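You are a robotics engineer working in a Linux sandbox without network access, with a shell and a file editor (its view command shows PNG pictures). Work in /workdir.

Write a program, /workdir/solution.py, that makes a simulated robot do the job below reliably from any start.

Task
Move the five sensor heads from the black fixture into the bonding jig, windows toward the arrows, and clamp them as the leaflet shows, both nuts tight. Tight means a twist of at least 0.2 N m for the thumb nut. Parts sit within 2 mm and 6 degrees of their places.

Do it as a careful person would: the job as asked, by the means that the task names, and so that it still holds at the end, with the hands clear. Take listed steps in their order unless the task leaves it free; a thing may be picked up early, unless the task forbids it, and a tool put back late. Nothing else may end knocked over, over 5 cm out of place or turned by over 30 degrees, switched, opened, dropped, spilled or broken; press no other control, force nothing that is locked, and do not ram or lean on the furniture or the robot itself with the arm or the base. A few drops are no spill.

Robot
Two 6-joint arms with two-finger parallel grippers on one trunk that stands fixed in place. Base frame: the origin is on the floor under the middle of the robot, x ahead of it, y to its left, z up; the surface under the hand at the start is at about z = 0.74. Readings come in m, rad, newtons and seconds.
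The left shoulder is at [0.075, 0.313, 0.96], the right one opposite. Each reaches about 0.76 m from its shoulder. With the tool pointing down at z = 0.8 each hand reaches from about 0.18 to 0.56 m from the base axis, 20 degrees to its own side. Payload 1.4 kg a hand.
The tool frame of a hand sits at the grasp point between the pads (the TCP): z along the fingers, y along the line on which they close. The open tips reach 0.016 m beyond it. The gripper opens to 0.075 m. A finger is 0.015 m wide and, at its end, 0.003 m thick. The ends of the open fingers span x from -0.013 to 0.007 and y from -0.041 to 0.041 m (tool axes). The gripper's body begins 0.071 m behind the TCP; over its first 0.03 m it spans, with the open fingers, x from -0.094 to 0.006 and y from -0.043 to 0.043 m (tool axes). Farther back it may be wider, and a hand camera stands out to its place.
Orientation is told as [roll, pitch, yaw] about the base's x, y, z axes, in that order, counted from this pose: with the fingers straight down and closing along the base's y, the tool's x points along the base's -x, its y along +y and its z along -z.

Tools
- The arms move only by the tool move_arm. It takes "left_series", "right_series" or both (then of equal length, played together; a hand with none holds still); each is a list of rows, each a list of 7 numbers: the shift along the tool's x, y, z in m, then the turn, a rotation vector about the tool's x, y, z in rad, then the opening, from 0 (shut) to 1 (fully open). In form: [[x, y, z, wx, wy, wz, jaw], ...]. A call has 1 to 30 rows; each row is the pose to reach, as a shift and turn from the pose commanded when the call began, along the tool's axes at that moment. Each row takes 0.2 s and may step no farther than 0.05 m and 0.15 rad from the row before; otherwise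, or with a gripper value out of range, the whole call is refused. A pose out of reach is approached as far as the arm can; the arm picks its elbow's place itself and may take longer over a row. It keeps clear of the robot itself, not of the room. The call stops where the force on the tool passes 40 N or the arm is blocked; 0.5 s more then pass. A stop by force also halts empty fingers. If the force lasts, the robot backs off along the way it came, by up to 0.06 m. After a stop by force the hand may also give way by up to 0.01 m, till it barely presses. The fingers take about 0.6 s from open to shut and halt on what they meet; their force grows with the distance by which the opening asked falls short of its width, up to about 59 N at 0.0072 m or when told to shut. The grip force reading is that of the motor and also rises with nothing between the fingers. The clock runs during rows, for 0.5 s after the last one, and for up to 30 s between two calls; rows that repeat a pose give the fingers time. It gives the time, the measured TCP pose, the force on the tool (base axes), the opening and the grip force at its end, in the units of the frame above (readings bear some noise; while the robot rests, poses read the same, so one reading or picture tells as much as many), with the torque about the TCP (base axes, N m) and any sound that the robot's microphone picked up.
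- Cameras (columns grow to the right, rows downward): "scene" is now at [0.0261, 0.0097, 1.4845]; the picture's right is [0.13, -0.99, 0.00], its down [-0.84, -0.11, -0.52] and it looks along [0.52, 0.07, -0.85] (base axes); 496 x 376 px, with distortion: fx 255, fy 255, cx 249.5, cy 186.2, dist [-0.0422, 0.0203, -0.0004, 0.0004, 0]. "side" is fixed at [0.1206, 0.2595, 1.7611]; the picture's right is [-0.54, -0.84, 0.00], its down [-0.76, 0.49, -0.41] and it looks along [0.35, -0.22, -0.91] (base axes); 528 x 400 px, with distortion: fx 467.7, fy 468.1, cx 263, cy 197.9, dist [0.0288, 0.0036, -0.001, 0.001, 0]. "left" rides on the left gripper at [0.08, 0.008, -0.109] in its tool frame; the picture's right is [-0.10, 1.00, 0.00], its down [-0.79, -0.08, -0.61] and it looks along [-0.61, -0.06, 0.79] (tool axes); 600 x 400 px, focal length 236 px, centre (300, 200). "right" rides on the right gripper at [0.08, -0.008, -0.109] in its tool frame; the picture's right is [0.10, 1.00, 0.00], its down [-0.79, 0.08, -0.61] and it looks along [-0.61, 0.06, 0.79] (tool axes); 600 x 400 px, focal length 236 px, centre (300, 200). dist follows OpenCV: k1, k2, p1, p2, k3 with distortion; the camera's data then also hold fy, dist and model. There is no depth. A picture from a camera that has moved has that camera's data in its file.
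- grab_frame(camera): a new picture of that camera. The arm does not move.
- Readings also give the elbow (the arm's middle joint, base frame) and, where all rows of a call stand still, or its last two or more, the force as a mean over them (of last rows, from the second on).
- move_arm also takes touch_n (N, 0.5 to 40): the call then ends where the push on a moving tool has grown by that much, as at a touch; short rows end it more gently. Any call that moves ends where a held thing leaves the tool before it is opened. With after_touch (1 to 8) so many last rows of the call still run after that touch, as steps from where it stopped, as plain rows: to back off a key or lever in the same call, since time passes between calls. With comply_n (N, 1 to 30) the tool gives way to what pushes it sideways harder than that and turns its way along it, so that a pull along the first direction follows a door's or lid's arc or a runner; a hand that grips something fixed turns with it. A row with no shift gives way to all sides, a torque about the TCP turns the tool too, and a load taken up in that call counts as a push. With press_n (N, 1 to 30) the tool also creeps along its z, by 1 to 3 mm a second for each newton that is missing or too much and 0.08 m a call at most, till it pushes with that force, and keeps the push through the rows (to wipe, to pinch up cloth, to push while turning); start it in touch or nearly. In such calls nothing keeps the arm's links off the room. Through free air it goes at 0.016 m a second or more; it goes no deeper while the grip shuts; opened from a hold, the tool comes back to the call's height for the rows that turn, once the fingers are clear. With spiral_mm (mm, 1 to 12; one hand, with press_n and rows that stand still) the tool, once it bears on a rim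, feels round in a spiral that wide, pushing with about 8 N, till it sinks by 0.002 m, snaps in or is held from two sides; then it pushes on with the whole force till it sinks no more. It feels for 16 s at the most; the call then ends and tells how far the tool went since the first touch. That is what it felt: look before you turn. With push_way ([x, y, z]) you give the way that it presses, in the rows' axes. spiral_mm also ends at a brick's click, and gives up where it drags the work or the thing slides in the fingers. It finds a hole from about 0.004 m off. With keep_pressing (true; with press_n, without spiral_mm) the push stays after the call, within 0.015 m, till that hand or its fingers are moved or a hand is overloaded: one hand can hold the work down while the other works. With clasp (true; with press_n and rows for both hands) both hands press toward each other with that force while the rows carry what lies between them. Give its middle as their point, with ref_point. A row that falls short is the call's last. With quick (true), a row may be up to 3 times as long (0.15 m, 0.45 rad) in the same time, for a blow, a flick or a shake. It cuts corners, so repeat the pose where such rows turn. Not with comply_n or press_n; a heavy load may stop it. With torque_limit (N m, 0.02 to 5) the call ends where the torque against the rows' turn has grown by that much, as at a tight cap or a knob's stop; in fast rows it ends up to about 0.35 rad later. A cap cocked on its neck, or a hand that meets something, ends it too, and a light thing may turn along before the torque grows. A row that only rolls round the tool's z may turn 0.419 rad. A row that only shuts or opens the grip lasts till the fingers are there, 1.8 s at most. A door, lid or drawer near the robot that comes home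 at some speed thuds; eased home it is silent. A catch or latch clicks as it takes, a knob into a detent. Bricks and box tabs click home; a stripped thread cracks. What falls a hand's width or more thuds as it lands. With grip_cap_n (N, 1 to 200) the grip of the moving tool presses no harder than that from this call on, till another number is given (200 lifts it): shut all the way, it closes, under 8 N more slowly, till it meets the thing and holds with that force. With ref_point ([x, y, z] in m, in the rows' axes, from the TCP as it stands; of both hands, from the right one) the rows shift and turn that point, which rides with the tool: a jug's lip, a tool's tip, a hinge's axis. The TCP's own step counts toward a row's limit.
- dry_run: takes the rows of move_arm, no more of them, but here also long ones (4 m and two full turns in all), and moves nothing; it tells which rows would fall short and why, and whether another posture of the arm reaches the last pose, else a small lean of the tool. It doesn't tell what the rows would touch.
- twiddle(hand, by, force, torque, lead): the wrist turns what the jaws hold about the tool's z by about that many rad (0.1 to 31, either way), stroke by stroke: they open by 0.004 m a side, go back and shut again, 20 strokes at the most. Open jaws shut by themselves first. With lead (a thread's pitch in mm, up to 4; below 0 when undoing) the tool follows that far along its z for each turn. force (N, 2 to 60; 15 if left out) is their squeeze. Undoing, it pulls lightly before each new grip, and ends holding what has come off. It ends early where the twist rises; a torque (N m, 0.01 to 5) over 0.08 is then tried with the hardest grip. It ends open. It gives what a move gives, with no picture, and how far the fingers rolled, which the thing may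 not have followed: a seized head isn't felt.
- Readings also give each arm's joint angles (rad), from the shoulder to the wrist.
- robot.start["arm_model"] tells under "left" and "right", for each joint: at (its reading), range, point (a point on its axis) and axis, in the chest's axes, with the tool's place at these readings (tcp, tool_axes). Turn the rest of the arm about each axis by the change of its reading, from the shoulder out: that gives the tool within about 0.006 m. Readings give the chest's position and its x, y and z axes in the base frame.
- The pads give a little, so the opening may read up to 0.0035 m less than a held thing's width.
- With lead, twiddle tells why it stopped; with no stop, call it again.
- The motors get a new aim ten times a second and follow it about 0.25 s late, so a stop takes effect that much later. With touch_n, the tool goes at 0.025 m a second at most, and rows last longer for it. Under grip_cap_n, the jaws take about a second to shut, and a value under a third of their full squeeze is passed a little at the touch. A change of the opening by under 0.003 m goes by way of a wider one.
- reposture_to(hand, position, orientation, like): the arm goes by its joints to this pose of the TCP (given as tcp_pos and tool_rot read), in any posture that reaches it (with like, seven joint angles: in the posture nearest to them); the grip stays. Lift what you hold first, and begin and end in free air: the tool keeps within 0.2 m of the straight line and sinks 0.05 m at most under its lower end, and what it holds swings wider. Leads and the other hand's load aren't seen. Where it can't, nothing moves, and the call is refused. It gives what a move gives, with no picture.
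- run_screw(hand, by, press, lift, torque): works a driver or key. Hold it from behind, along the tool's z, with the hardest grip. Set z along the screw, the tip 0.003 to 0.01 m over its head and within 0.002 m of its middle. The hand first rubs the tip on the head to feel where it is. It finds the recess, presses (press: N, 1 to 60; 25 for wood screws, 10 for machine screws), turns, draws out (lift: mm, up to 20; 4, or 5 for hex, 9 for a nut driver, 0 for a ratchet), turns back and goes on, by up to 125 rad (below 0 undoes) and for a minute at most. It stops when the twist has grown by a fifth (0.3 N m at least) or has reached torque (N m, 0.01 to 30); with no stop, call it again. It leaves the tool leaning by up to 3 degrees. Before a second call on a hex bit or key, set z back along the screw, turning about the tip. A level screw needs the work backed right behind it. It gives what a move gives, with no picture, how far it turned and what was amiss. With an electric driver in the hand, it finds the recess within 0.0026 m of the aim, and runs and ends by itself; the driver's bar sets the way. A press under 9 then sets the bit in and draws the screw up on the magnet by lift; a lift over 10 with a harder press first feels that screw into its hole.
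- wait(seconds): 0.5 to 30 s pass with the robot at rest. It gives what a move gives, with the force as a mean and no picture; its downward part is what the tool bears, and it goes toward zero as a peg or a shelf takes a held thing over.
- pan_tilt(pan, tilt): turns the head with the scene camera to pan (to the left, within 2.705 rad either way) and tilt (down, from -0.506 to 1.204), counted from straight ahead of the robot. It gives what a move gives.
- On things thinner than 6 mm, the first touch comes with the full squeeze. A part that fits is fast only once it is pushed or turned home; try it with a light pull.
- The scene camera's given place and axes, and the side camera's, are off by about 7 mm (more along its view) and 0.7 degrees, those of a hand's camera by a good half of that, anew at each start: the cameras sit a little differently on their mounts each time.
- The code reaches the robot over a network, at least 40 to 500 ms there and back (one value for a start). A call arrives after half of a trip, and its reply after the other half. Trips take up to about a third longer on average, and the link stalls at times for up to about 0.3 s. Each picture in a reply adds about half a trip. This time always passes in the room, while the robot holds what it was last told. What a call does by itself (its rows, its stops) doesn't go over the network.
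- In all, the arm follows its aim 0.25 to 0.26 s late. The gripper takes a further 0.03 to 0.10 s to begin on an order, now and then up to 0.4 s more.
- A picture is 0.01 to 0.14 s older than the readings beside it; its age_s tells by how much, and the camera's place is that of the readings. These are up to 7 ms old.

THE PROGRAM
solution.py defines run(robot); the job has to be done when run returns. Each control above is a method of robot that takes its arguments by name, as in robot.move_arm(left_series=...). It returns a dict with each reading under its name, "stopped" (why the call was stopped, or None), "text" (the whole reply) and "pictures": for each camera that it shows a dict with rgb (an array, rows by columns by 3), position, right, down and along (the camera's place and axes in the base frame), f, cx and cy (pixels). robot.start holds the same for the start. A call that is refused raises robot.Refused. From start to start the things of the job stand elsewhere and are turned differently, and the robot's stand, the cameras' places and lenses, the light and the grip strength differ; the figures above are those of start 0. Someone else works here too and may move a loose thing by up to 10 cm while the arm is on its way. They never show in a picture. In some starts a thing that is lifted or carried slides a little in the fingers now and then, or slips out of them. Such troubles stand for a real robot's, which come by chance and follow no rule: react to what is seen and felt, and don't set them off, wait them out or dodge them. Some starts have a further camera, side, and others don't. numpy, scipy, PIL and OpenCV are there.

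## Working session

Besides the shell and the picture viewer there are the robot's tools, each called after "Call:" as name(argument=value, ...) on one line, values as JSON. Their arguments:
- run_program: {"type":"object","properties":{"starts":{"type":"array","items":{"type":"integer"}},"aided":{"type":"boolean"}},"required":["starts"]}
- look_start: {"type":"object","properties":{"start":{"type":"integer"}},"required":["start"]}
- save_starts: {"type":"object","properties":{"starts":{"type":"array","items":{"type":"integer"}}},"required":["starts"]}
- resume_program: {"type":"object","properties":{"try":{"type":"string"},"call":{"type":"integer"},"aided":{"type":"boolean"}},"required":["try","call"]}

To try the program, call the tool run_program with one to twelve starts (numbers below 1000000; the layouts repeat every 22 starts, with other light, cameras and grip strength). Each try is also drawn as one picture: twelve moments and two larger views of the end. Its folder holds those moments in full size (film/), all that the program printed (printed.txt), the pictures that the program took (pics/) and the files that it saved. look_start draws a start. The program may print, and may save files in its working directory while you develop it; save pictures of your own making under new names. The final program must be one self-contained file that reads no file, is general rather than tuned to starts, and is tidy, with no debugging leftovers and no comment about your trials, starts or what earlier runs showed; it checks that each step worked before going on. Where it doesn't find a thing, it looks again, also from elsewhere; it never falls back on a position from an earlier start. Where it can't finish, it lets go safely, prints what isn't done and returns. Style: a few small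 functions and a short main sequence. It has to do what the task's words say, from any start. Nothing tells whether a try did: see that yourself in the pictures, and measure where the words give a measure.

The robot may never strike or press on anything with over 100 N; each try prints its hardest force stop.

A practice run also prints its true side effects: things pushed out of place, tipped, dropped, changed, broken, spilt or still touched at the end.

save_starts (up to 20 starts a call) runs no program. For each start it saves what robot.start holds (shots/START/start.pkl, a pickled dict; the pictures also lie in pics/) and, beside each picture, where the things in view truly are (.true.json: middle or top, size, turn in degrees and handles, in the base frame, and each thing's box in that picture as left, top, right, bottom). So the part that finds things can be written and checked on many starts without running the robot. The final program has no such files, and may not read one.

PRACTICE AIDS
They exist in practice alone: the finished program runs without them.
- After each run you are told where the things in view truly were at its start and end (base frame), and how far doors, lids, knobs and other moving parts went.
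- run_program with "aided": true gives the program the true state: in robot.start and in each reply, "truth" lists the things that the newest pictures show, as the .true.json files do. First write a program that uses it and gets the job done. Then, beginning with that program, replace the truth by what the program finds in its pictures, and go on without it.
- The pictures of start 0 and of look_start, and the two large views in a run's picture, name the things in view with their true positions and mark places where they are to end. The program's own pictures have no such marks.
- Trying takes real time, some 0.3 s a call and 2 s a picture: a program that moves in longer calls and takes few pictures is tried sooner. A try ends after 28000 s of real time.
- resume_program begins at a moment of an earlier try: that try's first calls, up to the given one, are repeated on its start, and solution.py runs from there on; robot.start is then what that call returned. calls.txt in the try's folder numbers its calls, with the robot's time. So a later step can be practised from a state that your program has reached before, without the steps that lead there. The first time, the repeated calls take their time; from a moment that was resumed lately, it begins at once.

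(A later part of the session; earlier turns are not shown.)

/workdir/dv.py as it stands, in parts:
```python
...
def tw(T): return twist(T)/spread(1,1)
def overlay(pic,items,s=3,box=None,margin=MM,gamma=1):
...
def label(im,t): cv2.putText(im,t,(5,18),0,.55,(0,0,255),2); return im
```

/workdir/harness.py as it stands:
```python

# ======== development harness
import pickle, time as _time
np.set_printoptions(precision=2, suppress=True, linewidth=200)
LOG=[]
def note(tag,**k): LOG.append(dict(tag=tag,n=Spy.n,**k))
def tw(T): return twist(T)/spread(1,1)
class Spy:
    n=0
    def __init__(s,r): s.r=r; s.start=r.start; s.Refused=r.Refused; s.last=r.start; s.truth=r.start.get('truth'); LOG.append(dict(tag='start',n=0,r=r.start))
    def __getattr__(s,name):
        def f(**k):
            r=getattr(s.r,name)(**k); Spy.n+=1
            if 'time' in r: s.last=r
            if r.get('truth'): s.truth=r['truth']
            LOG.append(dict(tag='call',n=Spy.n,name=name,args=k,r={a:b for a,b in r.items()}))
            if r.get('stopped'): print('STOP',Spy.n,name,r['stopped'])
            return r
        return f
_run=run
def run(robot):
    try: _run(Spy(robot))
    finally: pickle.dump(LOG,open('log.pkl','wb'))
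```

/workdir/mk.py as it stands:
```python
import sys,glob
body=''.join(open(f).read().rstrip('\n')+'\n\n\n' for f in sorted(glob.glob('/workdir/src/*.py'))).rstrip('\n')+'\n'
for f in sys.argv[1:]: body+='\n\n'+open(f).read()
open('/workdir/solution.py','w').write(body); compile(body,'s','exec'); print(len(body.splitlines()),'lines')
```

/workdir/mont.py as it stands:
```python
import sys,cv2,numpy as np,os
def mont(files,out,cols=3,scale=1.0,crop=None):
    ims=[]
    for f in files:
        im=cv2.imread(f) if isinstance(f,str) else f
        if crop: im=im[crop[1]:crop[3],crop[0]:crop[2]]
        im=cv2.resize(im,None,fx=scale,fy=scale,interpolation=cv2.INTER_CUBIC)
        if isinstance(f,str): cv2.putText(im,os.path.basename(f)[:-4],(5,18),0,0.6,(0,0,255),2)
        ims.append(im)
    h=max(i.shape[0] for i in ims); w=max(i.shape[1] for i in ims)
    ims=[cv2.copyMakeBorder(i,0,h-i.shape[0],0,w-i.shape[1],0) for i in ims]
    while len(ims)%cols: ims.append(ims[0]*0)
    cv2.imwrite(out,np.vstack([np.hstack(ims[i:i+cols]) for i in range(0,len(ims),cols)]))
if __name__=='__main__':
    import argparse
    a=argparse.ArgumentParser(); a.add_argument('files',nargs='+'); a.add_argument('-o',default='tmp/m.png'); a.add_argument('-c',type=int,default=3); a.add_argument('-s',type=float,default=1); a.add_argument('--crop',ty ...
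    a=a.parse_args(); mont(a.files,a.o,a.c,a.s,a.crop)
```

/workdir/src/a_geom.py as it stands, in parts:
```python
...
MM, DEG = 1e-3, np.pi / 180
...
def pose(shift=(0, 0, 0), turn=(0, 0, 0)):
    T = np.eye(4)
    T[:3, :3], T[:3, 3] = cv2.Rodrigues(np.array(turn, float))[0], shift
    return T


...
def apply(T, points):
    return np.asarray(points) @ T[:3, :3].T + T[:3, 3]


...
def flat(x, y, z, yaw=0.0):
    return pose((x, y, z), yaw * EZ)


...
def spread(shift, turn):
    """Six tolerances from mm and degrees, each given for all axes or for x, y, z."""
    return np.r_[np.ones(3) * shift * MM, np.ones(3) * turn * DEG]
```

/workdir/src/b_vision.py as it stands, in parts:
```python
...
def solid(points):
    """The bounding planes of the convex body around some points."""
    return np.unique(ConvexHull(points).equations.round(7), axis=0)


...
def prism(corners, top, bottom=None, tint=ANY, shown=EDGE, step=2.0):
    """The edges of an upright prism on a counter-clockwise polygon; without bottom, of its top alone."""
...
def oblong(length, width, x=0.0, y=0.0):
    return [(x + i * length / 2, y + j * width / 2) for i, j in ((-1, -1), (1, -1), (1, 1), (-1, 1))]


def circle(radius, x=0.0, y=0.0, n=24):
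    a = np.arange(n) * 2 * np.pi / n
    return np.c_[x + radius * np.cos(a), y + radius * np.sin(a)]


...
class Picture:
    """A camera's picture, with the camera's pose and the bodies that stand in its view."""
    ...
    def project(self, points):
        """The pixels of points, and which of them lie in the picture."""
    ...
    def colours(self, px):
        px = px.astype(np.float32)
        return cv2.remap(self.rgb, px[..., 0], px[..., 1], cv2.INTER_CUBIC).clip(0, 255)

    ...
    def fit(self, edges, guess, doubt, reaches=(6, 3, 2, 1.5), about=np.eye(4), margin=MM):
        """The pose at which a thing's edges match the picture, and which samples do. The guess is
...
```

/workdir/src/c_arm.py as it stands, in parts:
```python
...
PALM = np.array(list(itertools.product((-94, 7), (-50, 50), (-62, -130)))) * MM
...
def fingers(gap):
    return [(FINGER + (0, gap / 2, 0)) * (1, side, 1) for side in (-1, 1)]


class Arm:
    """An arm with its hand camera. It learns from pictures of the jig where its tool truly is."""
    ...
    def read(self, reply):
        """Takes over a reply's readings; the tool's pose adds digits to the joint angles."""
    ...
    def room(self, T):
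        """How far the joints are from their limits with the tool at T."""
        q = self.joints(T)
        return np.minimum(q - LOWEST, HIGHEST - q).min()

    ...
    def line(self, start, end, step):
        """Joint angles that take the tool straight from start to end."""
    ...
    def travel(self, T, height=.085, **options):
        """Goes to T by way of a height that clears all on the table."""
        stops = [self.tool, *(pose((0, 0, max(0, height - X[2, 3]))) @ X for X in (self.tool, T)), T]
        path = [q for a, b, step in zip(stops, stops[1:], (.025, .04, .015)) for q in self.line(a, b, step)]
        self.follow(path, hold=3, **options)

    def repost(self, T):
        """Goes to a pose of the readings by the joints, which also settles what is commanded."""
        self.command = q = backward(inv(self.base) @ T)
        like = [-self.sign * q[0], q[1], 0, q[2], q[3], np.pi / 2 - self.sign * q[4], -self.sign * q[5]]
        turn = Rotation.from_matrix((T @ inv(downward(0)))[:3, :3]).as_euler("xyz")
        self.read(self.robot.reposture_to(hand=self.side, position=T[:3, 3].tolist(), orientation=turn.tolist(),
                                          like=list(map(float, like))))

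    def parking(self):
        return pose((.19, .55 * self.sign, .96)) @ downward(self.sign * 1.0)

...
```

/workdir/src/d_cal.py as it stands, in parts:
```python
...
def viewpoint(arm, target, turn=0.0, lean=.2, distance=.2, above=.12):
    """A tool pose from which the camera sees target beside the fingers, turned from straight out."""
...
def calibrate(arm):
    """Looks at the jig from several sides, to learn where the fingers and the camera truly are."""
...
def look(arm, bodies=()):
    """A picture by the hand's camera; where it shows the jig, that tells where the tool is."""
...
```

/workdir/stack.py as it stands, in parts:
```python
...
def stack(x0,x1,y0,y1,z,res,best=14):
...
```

```bash
cd /workdir && cat >> dv.py <<'EOF'

def load(run):
    LOG=pickle.load(open(f'/workdir/runs/{run}/log.pkl','rb')); last={}
    for l in LOG:
        if l['tag']=='call' and l['name']=='grab_frame': last=l['r']['pictures'][l['args']['camera']]
        elif l['tag']!='call': l['shot']=last
    return LOG
def crop(rgb,c,w,h,s,gamma=1):
    im=cv2.getRectSubPix(np.ascontiguousarray(rgb[...,::-1]).astype(np.uint8),(w,h),(float(round(c[0]))-.5,float(round(c[1]))-.5))
    return (255*(cv2.resize(im,None,fx=s,fy=s,interpolation=cv2.INTER_CUBIC)/255.)**gamma).astype(np.uint8)
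EOF
cat > tmp/r7.py <<'EOF'
exec(open('dv.py').read())
LOG=load('012_start0'); ims=[]
for l in LOG:
    if l['tag']=='view':
        p=Picture(l['shot'],l['cam']); c=p.project(l['P'][:3,3]+(0,0,.005))[0]
        if 'up' in l['what']: c=(300,190)
        ims.append(label(crop(p.rgb,c,80,64,5,.8),f"{l['n']} {l['what']}"))
    if l['tag']=='under': ims.append(label(crop(l['shot']['rgb'],(300,200-.55*236),160,128,2.5,.8),f"{l['n']} under {l['what']}"))
mont(ims[:12],'tmp/a.png',4); mont(ims[12:],'tmp/b.png',4)
for l in LOG:
    if l['tag']=='call' and l['n'] in (39,40,41,64,65,66,102,103,104,105): r=l['r']; print(l['n'],l['name'],[r.get(k) for k in('left_tcp_pos','left_force','right_tcp_pos','right_force','right_finger_gap')],len(l['args'].get('left_series',l['args'].get('right_series',[]))))
EOF
python3 tmp/r7.py
```

```text
39 grab_frame [None, None, None, None, None] 0
40 move_arm [[0.5153, 0.2121, 0.7898], [0.6, 0.7, 2.1], [0.1948, -0.5592, 0.9564], [0.4, 0.0, -0.5], 0.0751] 2
41 move_arm [[0.5155, 0.2126, 0.7899], [0.0, -0.9, -0.2], [0.1947, -0.5592, 0.9564], [0.0, -0.1, 0.2], 0.0751] 2
64 grab_frame [None, None, None, None, None] 0
65 move_arm [[0.191, 0.5423, 0.9605], [0.0, -0.2, -0.6], [0.3877, -0.0753, 0.761], [-1.6, -0.3, 3.9], 0.0335] 2
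66 move_arm [[0.191, 0.5423, 0.9605], [0.4, 1.0, 0.7], [0.3881, -0.0758, 0.7614], [0.4, 0.0, 0.5], 0.0335] 2
102 grab_frame [None, None, None, None, None] 0
103 move_arm [[0.1937, 0.5411, 0.958], [-1.2, -1.7, -1.7], [0.4022, -0.0166, 0.7623], [2.8, -0.1, 1.7], 0.0236] 5
104 grab_frame [None, None, None, None, None] 0
105 move_arm [[0.1942, 0.5415, 0.9581], [0.3, -0.3, 0.6], [0.3965, -0.0193, 0.7858], [-0.6, -0.1, 0.0], 0.0202] 6
```

View /workdir/tmp/a.png

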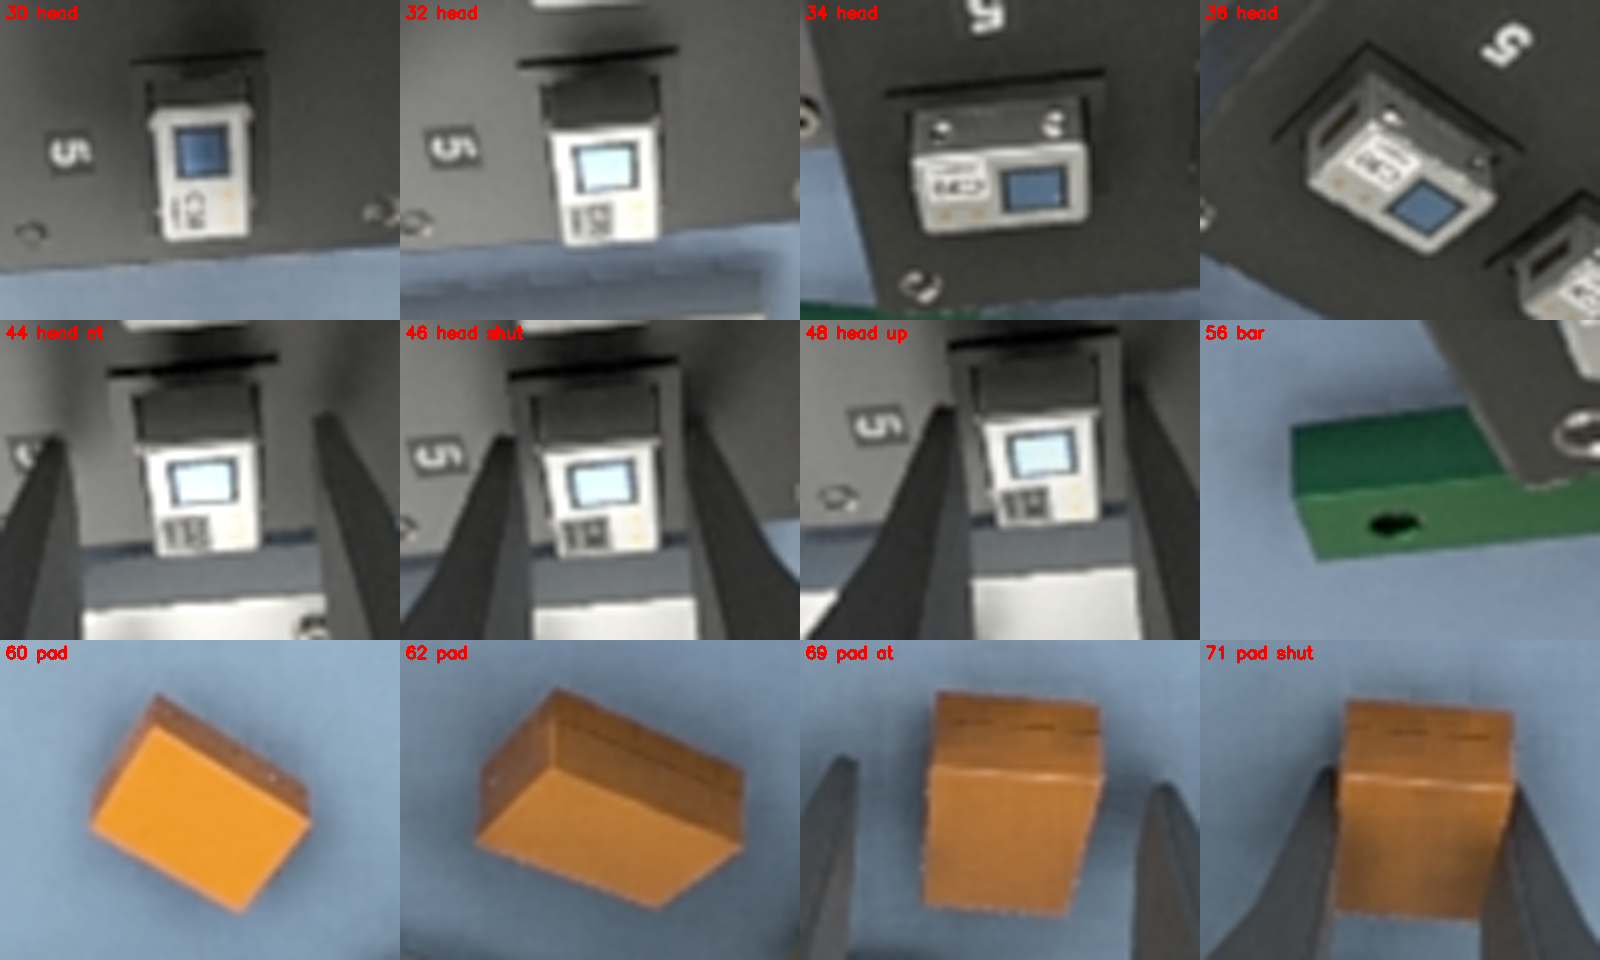

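View /workdir/tmp/b.png

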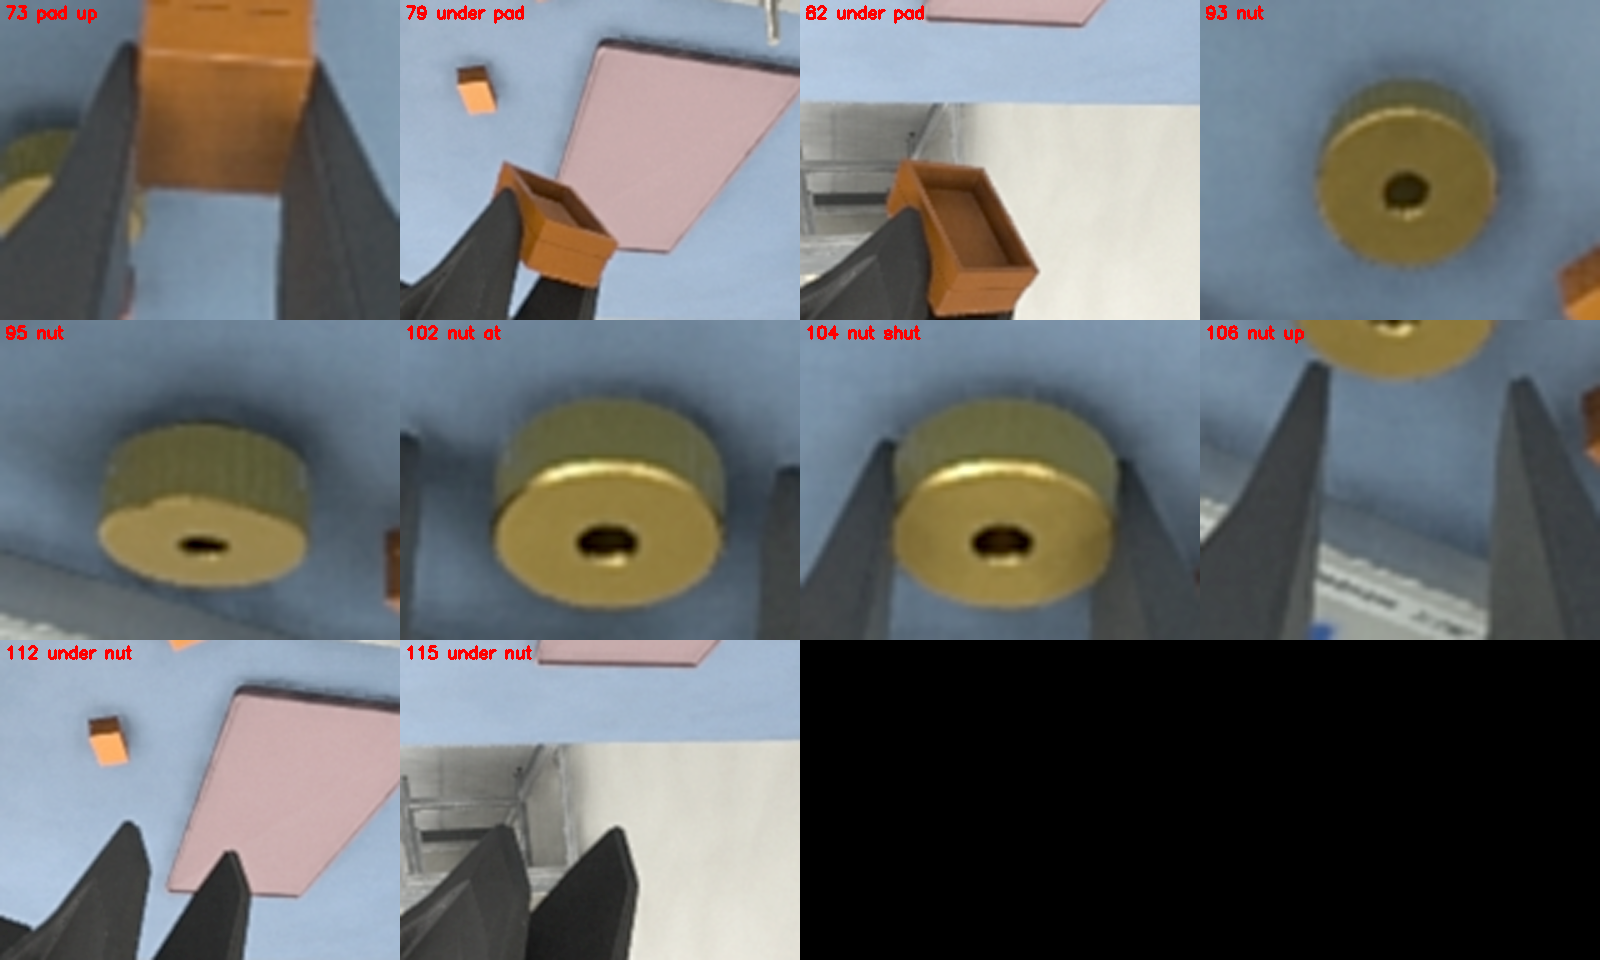

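```bash
cd /workdir && cat > tmp/r8.py <<'EOF'
exec(open('dv.py').read())
LOG=load('012_start0'); ims=[]
M={'head':np.array(prism(oblong(21,13),10,0,step=1.5)),'pad':np.array(prism(oblong(26,18),11,0,step=1.5)),
   'nut':np.array(prism(circle(12.3,n=36),14,0)+prism(circle(3.2,n=12),14)),'bar':np.array(prism(oblong(240,18),11,0,step=3))}
H={'head':10,'pad':11,'nut':14,'bar':11}
def rectify(p,T,z,w=16,h=11,res=.08):
    X,Y=np.meshgrid(np.arange(-w,w,res),np.arange(h,-h,-res))
    im=p.colours(p.project(apply(T,np.stack([X,Y,X*0+z],-1)*MM))[0]).astype(np.uint8)[...,::-1].copy()
    for x in range(-w,w+1,2): cv2.line(im,(int((x+w)/res),0),(int((x+w)/res),8 if x%10 else 20),(0,0,255))
    for y in range(-10,11,2): cv2.line(im,(0,int((h-y)/res)),(8 if y%10 else 20,int((h-y)/res)),(0,0,255))
    return im
R=[]
for l in LOG:
    if l['tag']=='view' and 'up' not in l['what']:
        k=l['what'].split()[0]; P=l['P'] if k!='bar' else l['P']@pose((.108,0,0))
        hand=[solid(apply(l['tool'],pts)) for pts in (*fingers(l['gap']),PALM)]
        p=Picture(l['shot'],l['cam'],hand)
        T,m=p.fit(M[k],P,spread(np.array([3,3,.3]),np.array([.3,.3,5])),(4,4,3,2,1.5),margin=0)
        T2,m2=p.fit(M[k],T,spread(5,3),(2,1.5),margin=0)
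        print(l['n'],l['what'],tw(inv(P)@T),m.mean().round(2),len(m),'free',tw(inv(T)@T2),m2.mean().round(2))
        ims.append(label(overlay(p,[(M[k],T)],5,(80,64),0,.8),f"{l['n']}"))
        if l['n'] in (30,34,36,44,102,93): R.append(rectify(p,T2,H[k]))
        if k=='bar': R.append(rectify(p,T@pose((-.108,0,0)),11))
mont(ims,'tmp/a.png',5,.8); mont(R,'tmp/b.png',4)
EOF
python3 tmp/r8.py
```

```text
30 head [-0.25  0.2  -0.07 -0.   -0.   -0.53] 0.95 64 free [ 1.21 -0.07 -1.83 -0.34 -1.03 -0.24] 0.95
32 head [ 0.17  0.38 -0.1   0.02  0.08 -0.86] 0.66 64 free [ 4.5  -0.37 -4.05 -0.7  -1.28  0.02] 0.88
34 head [-0.07 -0.49  0.03  0.15 -0.01 -0.14] 0.8 70 free [ 0.03  0.97 -0.68  1.73 -0.08 -0.06] 0.8
36 head [-0.49  0.61 -0.17  0.08  0.08 -0.57] 0.91 78 free [-1.74  1.76 -2.28  1.92  1.59  1.55] 1.0
44 head at [-2.26 -0.21  0.02 -0.    0.09  0.34] 0.66 64 free [-2.99 -0.11  2.08 -0.38  1.96 -0.33] 0.86
46 head shut [-2.39  0.69 -0.01 -0.    0.08 -1.22] 0.5 64 free [-4.08 -0.07  2.73 -1.17  1.33  0.73] 0.88
56 bar [-0.86  0.13 -0.06 -0.08  0.04 -0.33] 0.7 190 free [-1.25 -7.2  -3.69 -1.61 -0.2   0.4 ] 0.84
60 pad [ 0.09 -0.14 -0.19 -0.16 -0.09  0.49] 0.95 101 free [ 0.42 -0.55 -1.   -0.8  -0.96  0.27] 0.95
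62 pad [ 0.77 -0.01 -0.18 -0.22 -0.2   0.42] 0.99 101 free [ 0.39 -0.67 -0.46 -0.66 -0.51  0.28] 1.0
69 pad at [ 0.81  0.66 -0.02 -0.04 -0.14  0.16] 0.98 101 free [ 0.82 -0.   -0.58 -0.69 -1.06 -0.13] 0.99
71 pad shut [ 1.46  1.96  0.07  0.03 -0.01  0.84] 0.84 58 free [ 1.95  0.24 -1.34  0.8  -0.73  0.79] 0.91
93 nut [ 0.83 -0.53  0.15 -0.01  0.07 -0.64] 0.69 78 free [ 2.5  -0.3   3.83 -0.72 -1.48  0.07] 0.79
95 nut [ 0.95 -0.82  0.02 -0.02  0.04  0.38] 0.8 79 free [-0.02 -0.1  -0.   -0.7   0.58  0.15] 0.78
102 nut at [-0.51 -0.66 -0.17 -0.02 -0.19  2.39] 0.76 78 free [ 0.35 -0.03  0.12  0.01 -0.87  0.04] 0.78
104 nut shut [-0.24 -0.25 -0.17 -0.09 -0.18 -0.05] 0.85 60 free [-0.47  0.02 -0.45 -0.63 -0.41 -0.03] 0.83
```

View /workdir/tmp/a.png

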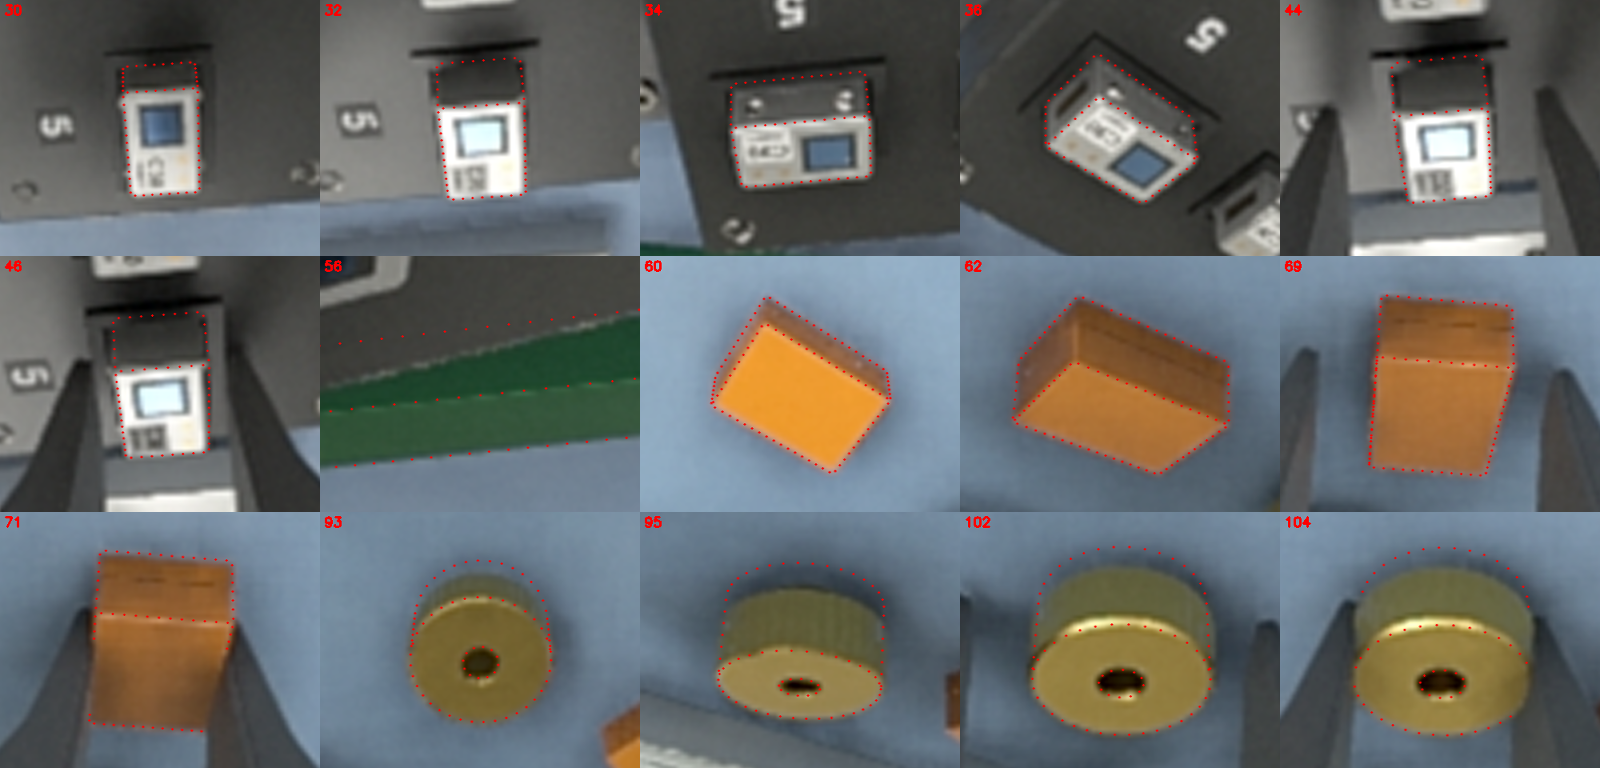

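View /workdir/tmp/b.png

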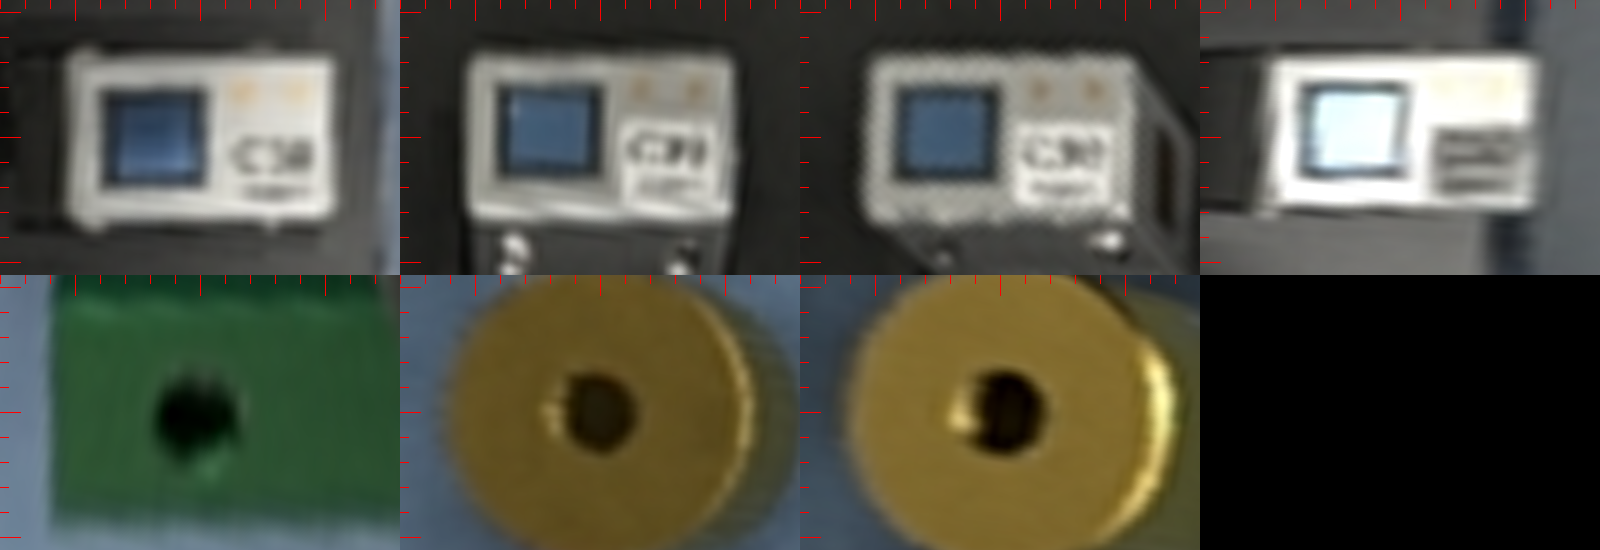

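```bash
cd /workdir && cat > probes_p8.py <<'EOF'
def run(robot):
    H=np.array([t['centre'] for t in robot.start['truth'] if t['name']=='sensor head'])
    jig=flat(np.median(H[:,0])-.02,H[:,1].max()-.363,.752)
    arms=[Arm(robot,s) for s in('left','right')]
    for a in arms: a.repost(a.parking()); a.root=inv(jig)@a.base
    robot.pan_tilt(pan=0,tilt=1.0); robot.grab_frame(camera='scene'); truth=robot.truth; note('scene',jig=jig,truth=truth)
    for a in arms[::-1]:
        calibrate(a); note('cal',side=a.side,views=len(a.views),mount=a.mount,errors=a.errors.copy())
        mine=[t for t in truth if t['name'] in('sensor head','pressure pad','thumb nut','clamp bar') and (t['centre'][1]>0)==(a.sign>0)]
        heads=[t for t in mine if t['name']=='sensor head']; heads.sort(key=lambda t:t['centre'][1])
        for t in sorted([t for t in mine if t not in heads[1:4]],key=lambda t:t['centre'][1]):
            P=inv(jig)@flat(*t['centre'][:2],t['centre'][2]-t['size'][2]/2,t['yaw']*DEG)
            a.travel(viewpoint(a,P[:3,3],0,.1,.18,.2),height=.09); p=look(a); note('view',what=t['name'],side=a.side,cam=p.camera,tool=a.tool,gap=a.gap,P=P,fixed=not np.allclose(a.fix,np.eye(4)))
        a.travel(inv(jig)@a.parking(),height=.1)
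    print([l['views'] for l in LOG if l['tag']=='cal'])
EOF
python3 - <<'EOF'
exec(open('/workdir/dv.py').read())
class R: pass
r=R(); r.start=pickle.load(open('/workdir/shots/0/start.pkl','rb'))
a=Arm(r,'right'); a.root=inv(flat(.5,0,.752))@a.base
for t in [(-.2,-.2,-.012),(-.1,-.1,-.012),(.05,-.1,-.012),(.15,-.1,-.012),(.22,-.19,-.012),(.2,0,-.012)]:
    T=viewpoint(a,np.array(t),0,.1,.18,.2); print(t,T[:3,3]*1000,np.degrees(np.arccos(-T[2,2])),a.room(T),(T@a.mount)[:3,3]*1000)
EOF
python3 mk.py probes_p8.py harness.py
```

```text
(-0.2, -0.2, -0.012) [-191.59 -195.29   57.01] 5.729577951308264 0.7863108684725066 [-272.93 -237.61  158.25]
(-0.1, -0.1, -0.012) [-92.31 -94.19  57.01] 5.729577951308264 0.7204846487636849 [-167.11 -147.21  158.25]
(0.05, -0.1, -0.012) [  42.78 -102.33   70.48] 13.021768071155092 0.3537872568333341 [ -50.08 -148.63  159.3 ]
(0.15, -0.1, -0.012) [ 102.24 -116.72   86.52] 27.606148310848774 0.48456411510634856 [ -11.28 -163.42  146.43]
(0.22, -0.19, -0.012) [ 158.27 -201.07   87.89] 31.25224337077218 0.16819309050323683 [  35.2  -229.47  139.88]
(0.2, 0, -0.012) [120.97 -38.49  87.1 ] 38.54443349061903 0.4863005918129173 [   5.08 -101.41  122.68]
534 lines
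```

```bash
cd /workdir && sed -i 's/0,.1,.18,.2)/0,.1,.19,.2)/' probes_p8.py && python3 mk.py probes_p8.py harness.py
```

```text
534 lines
```

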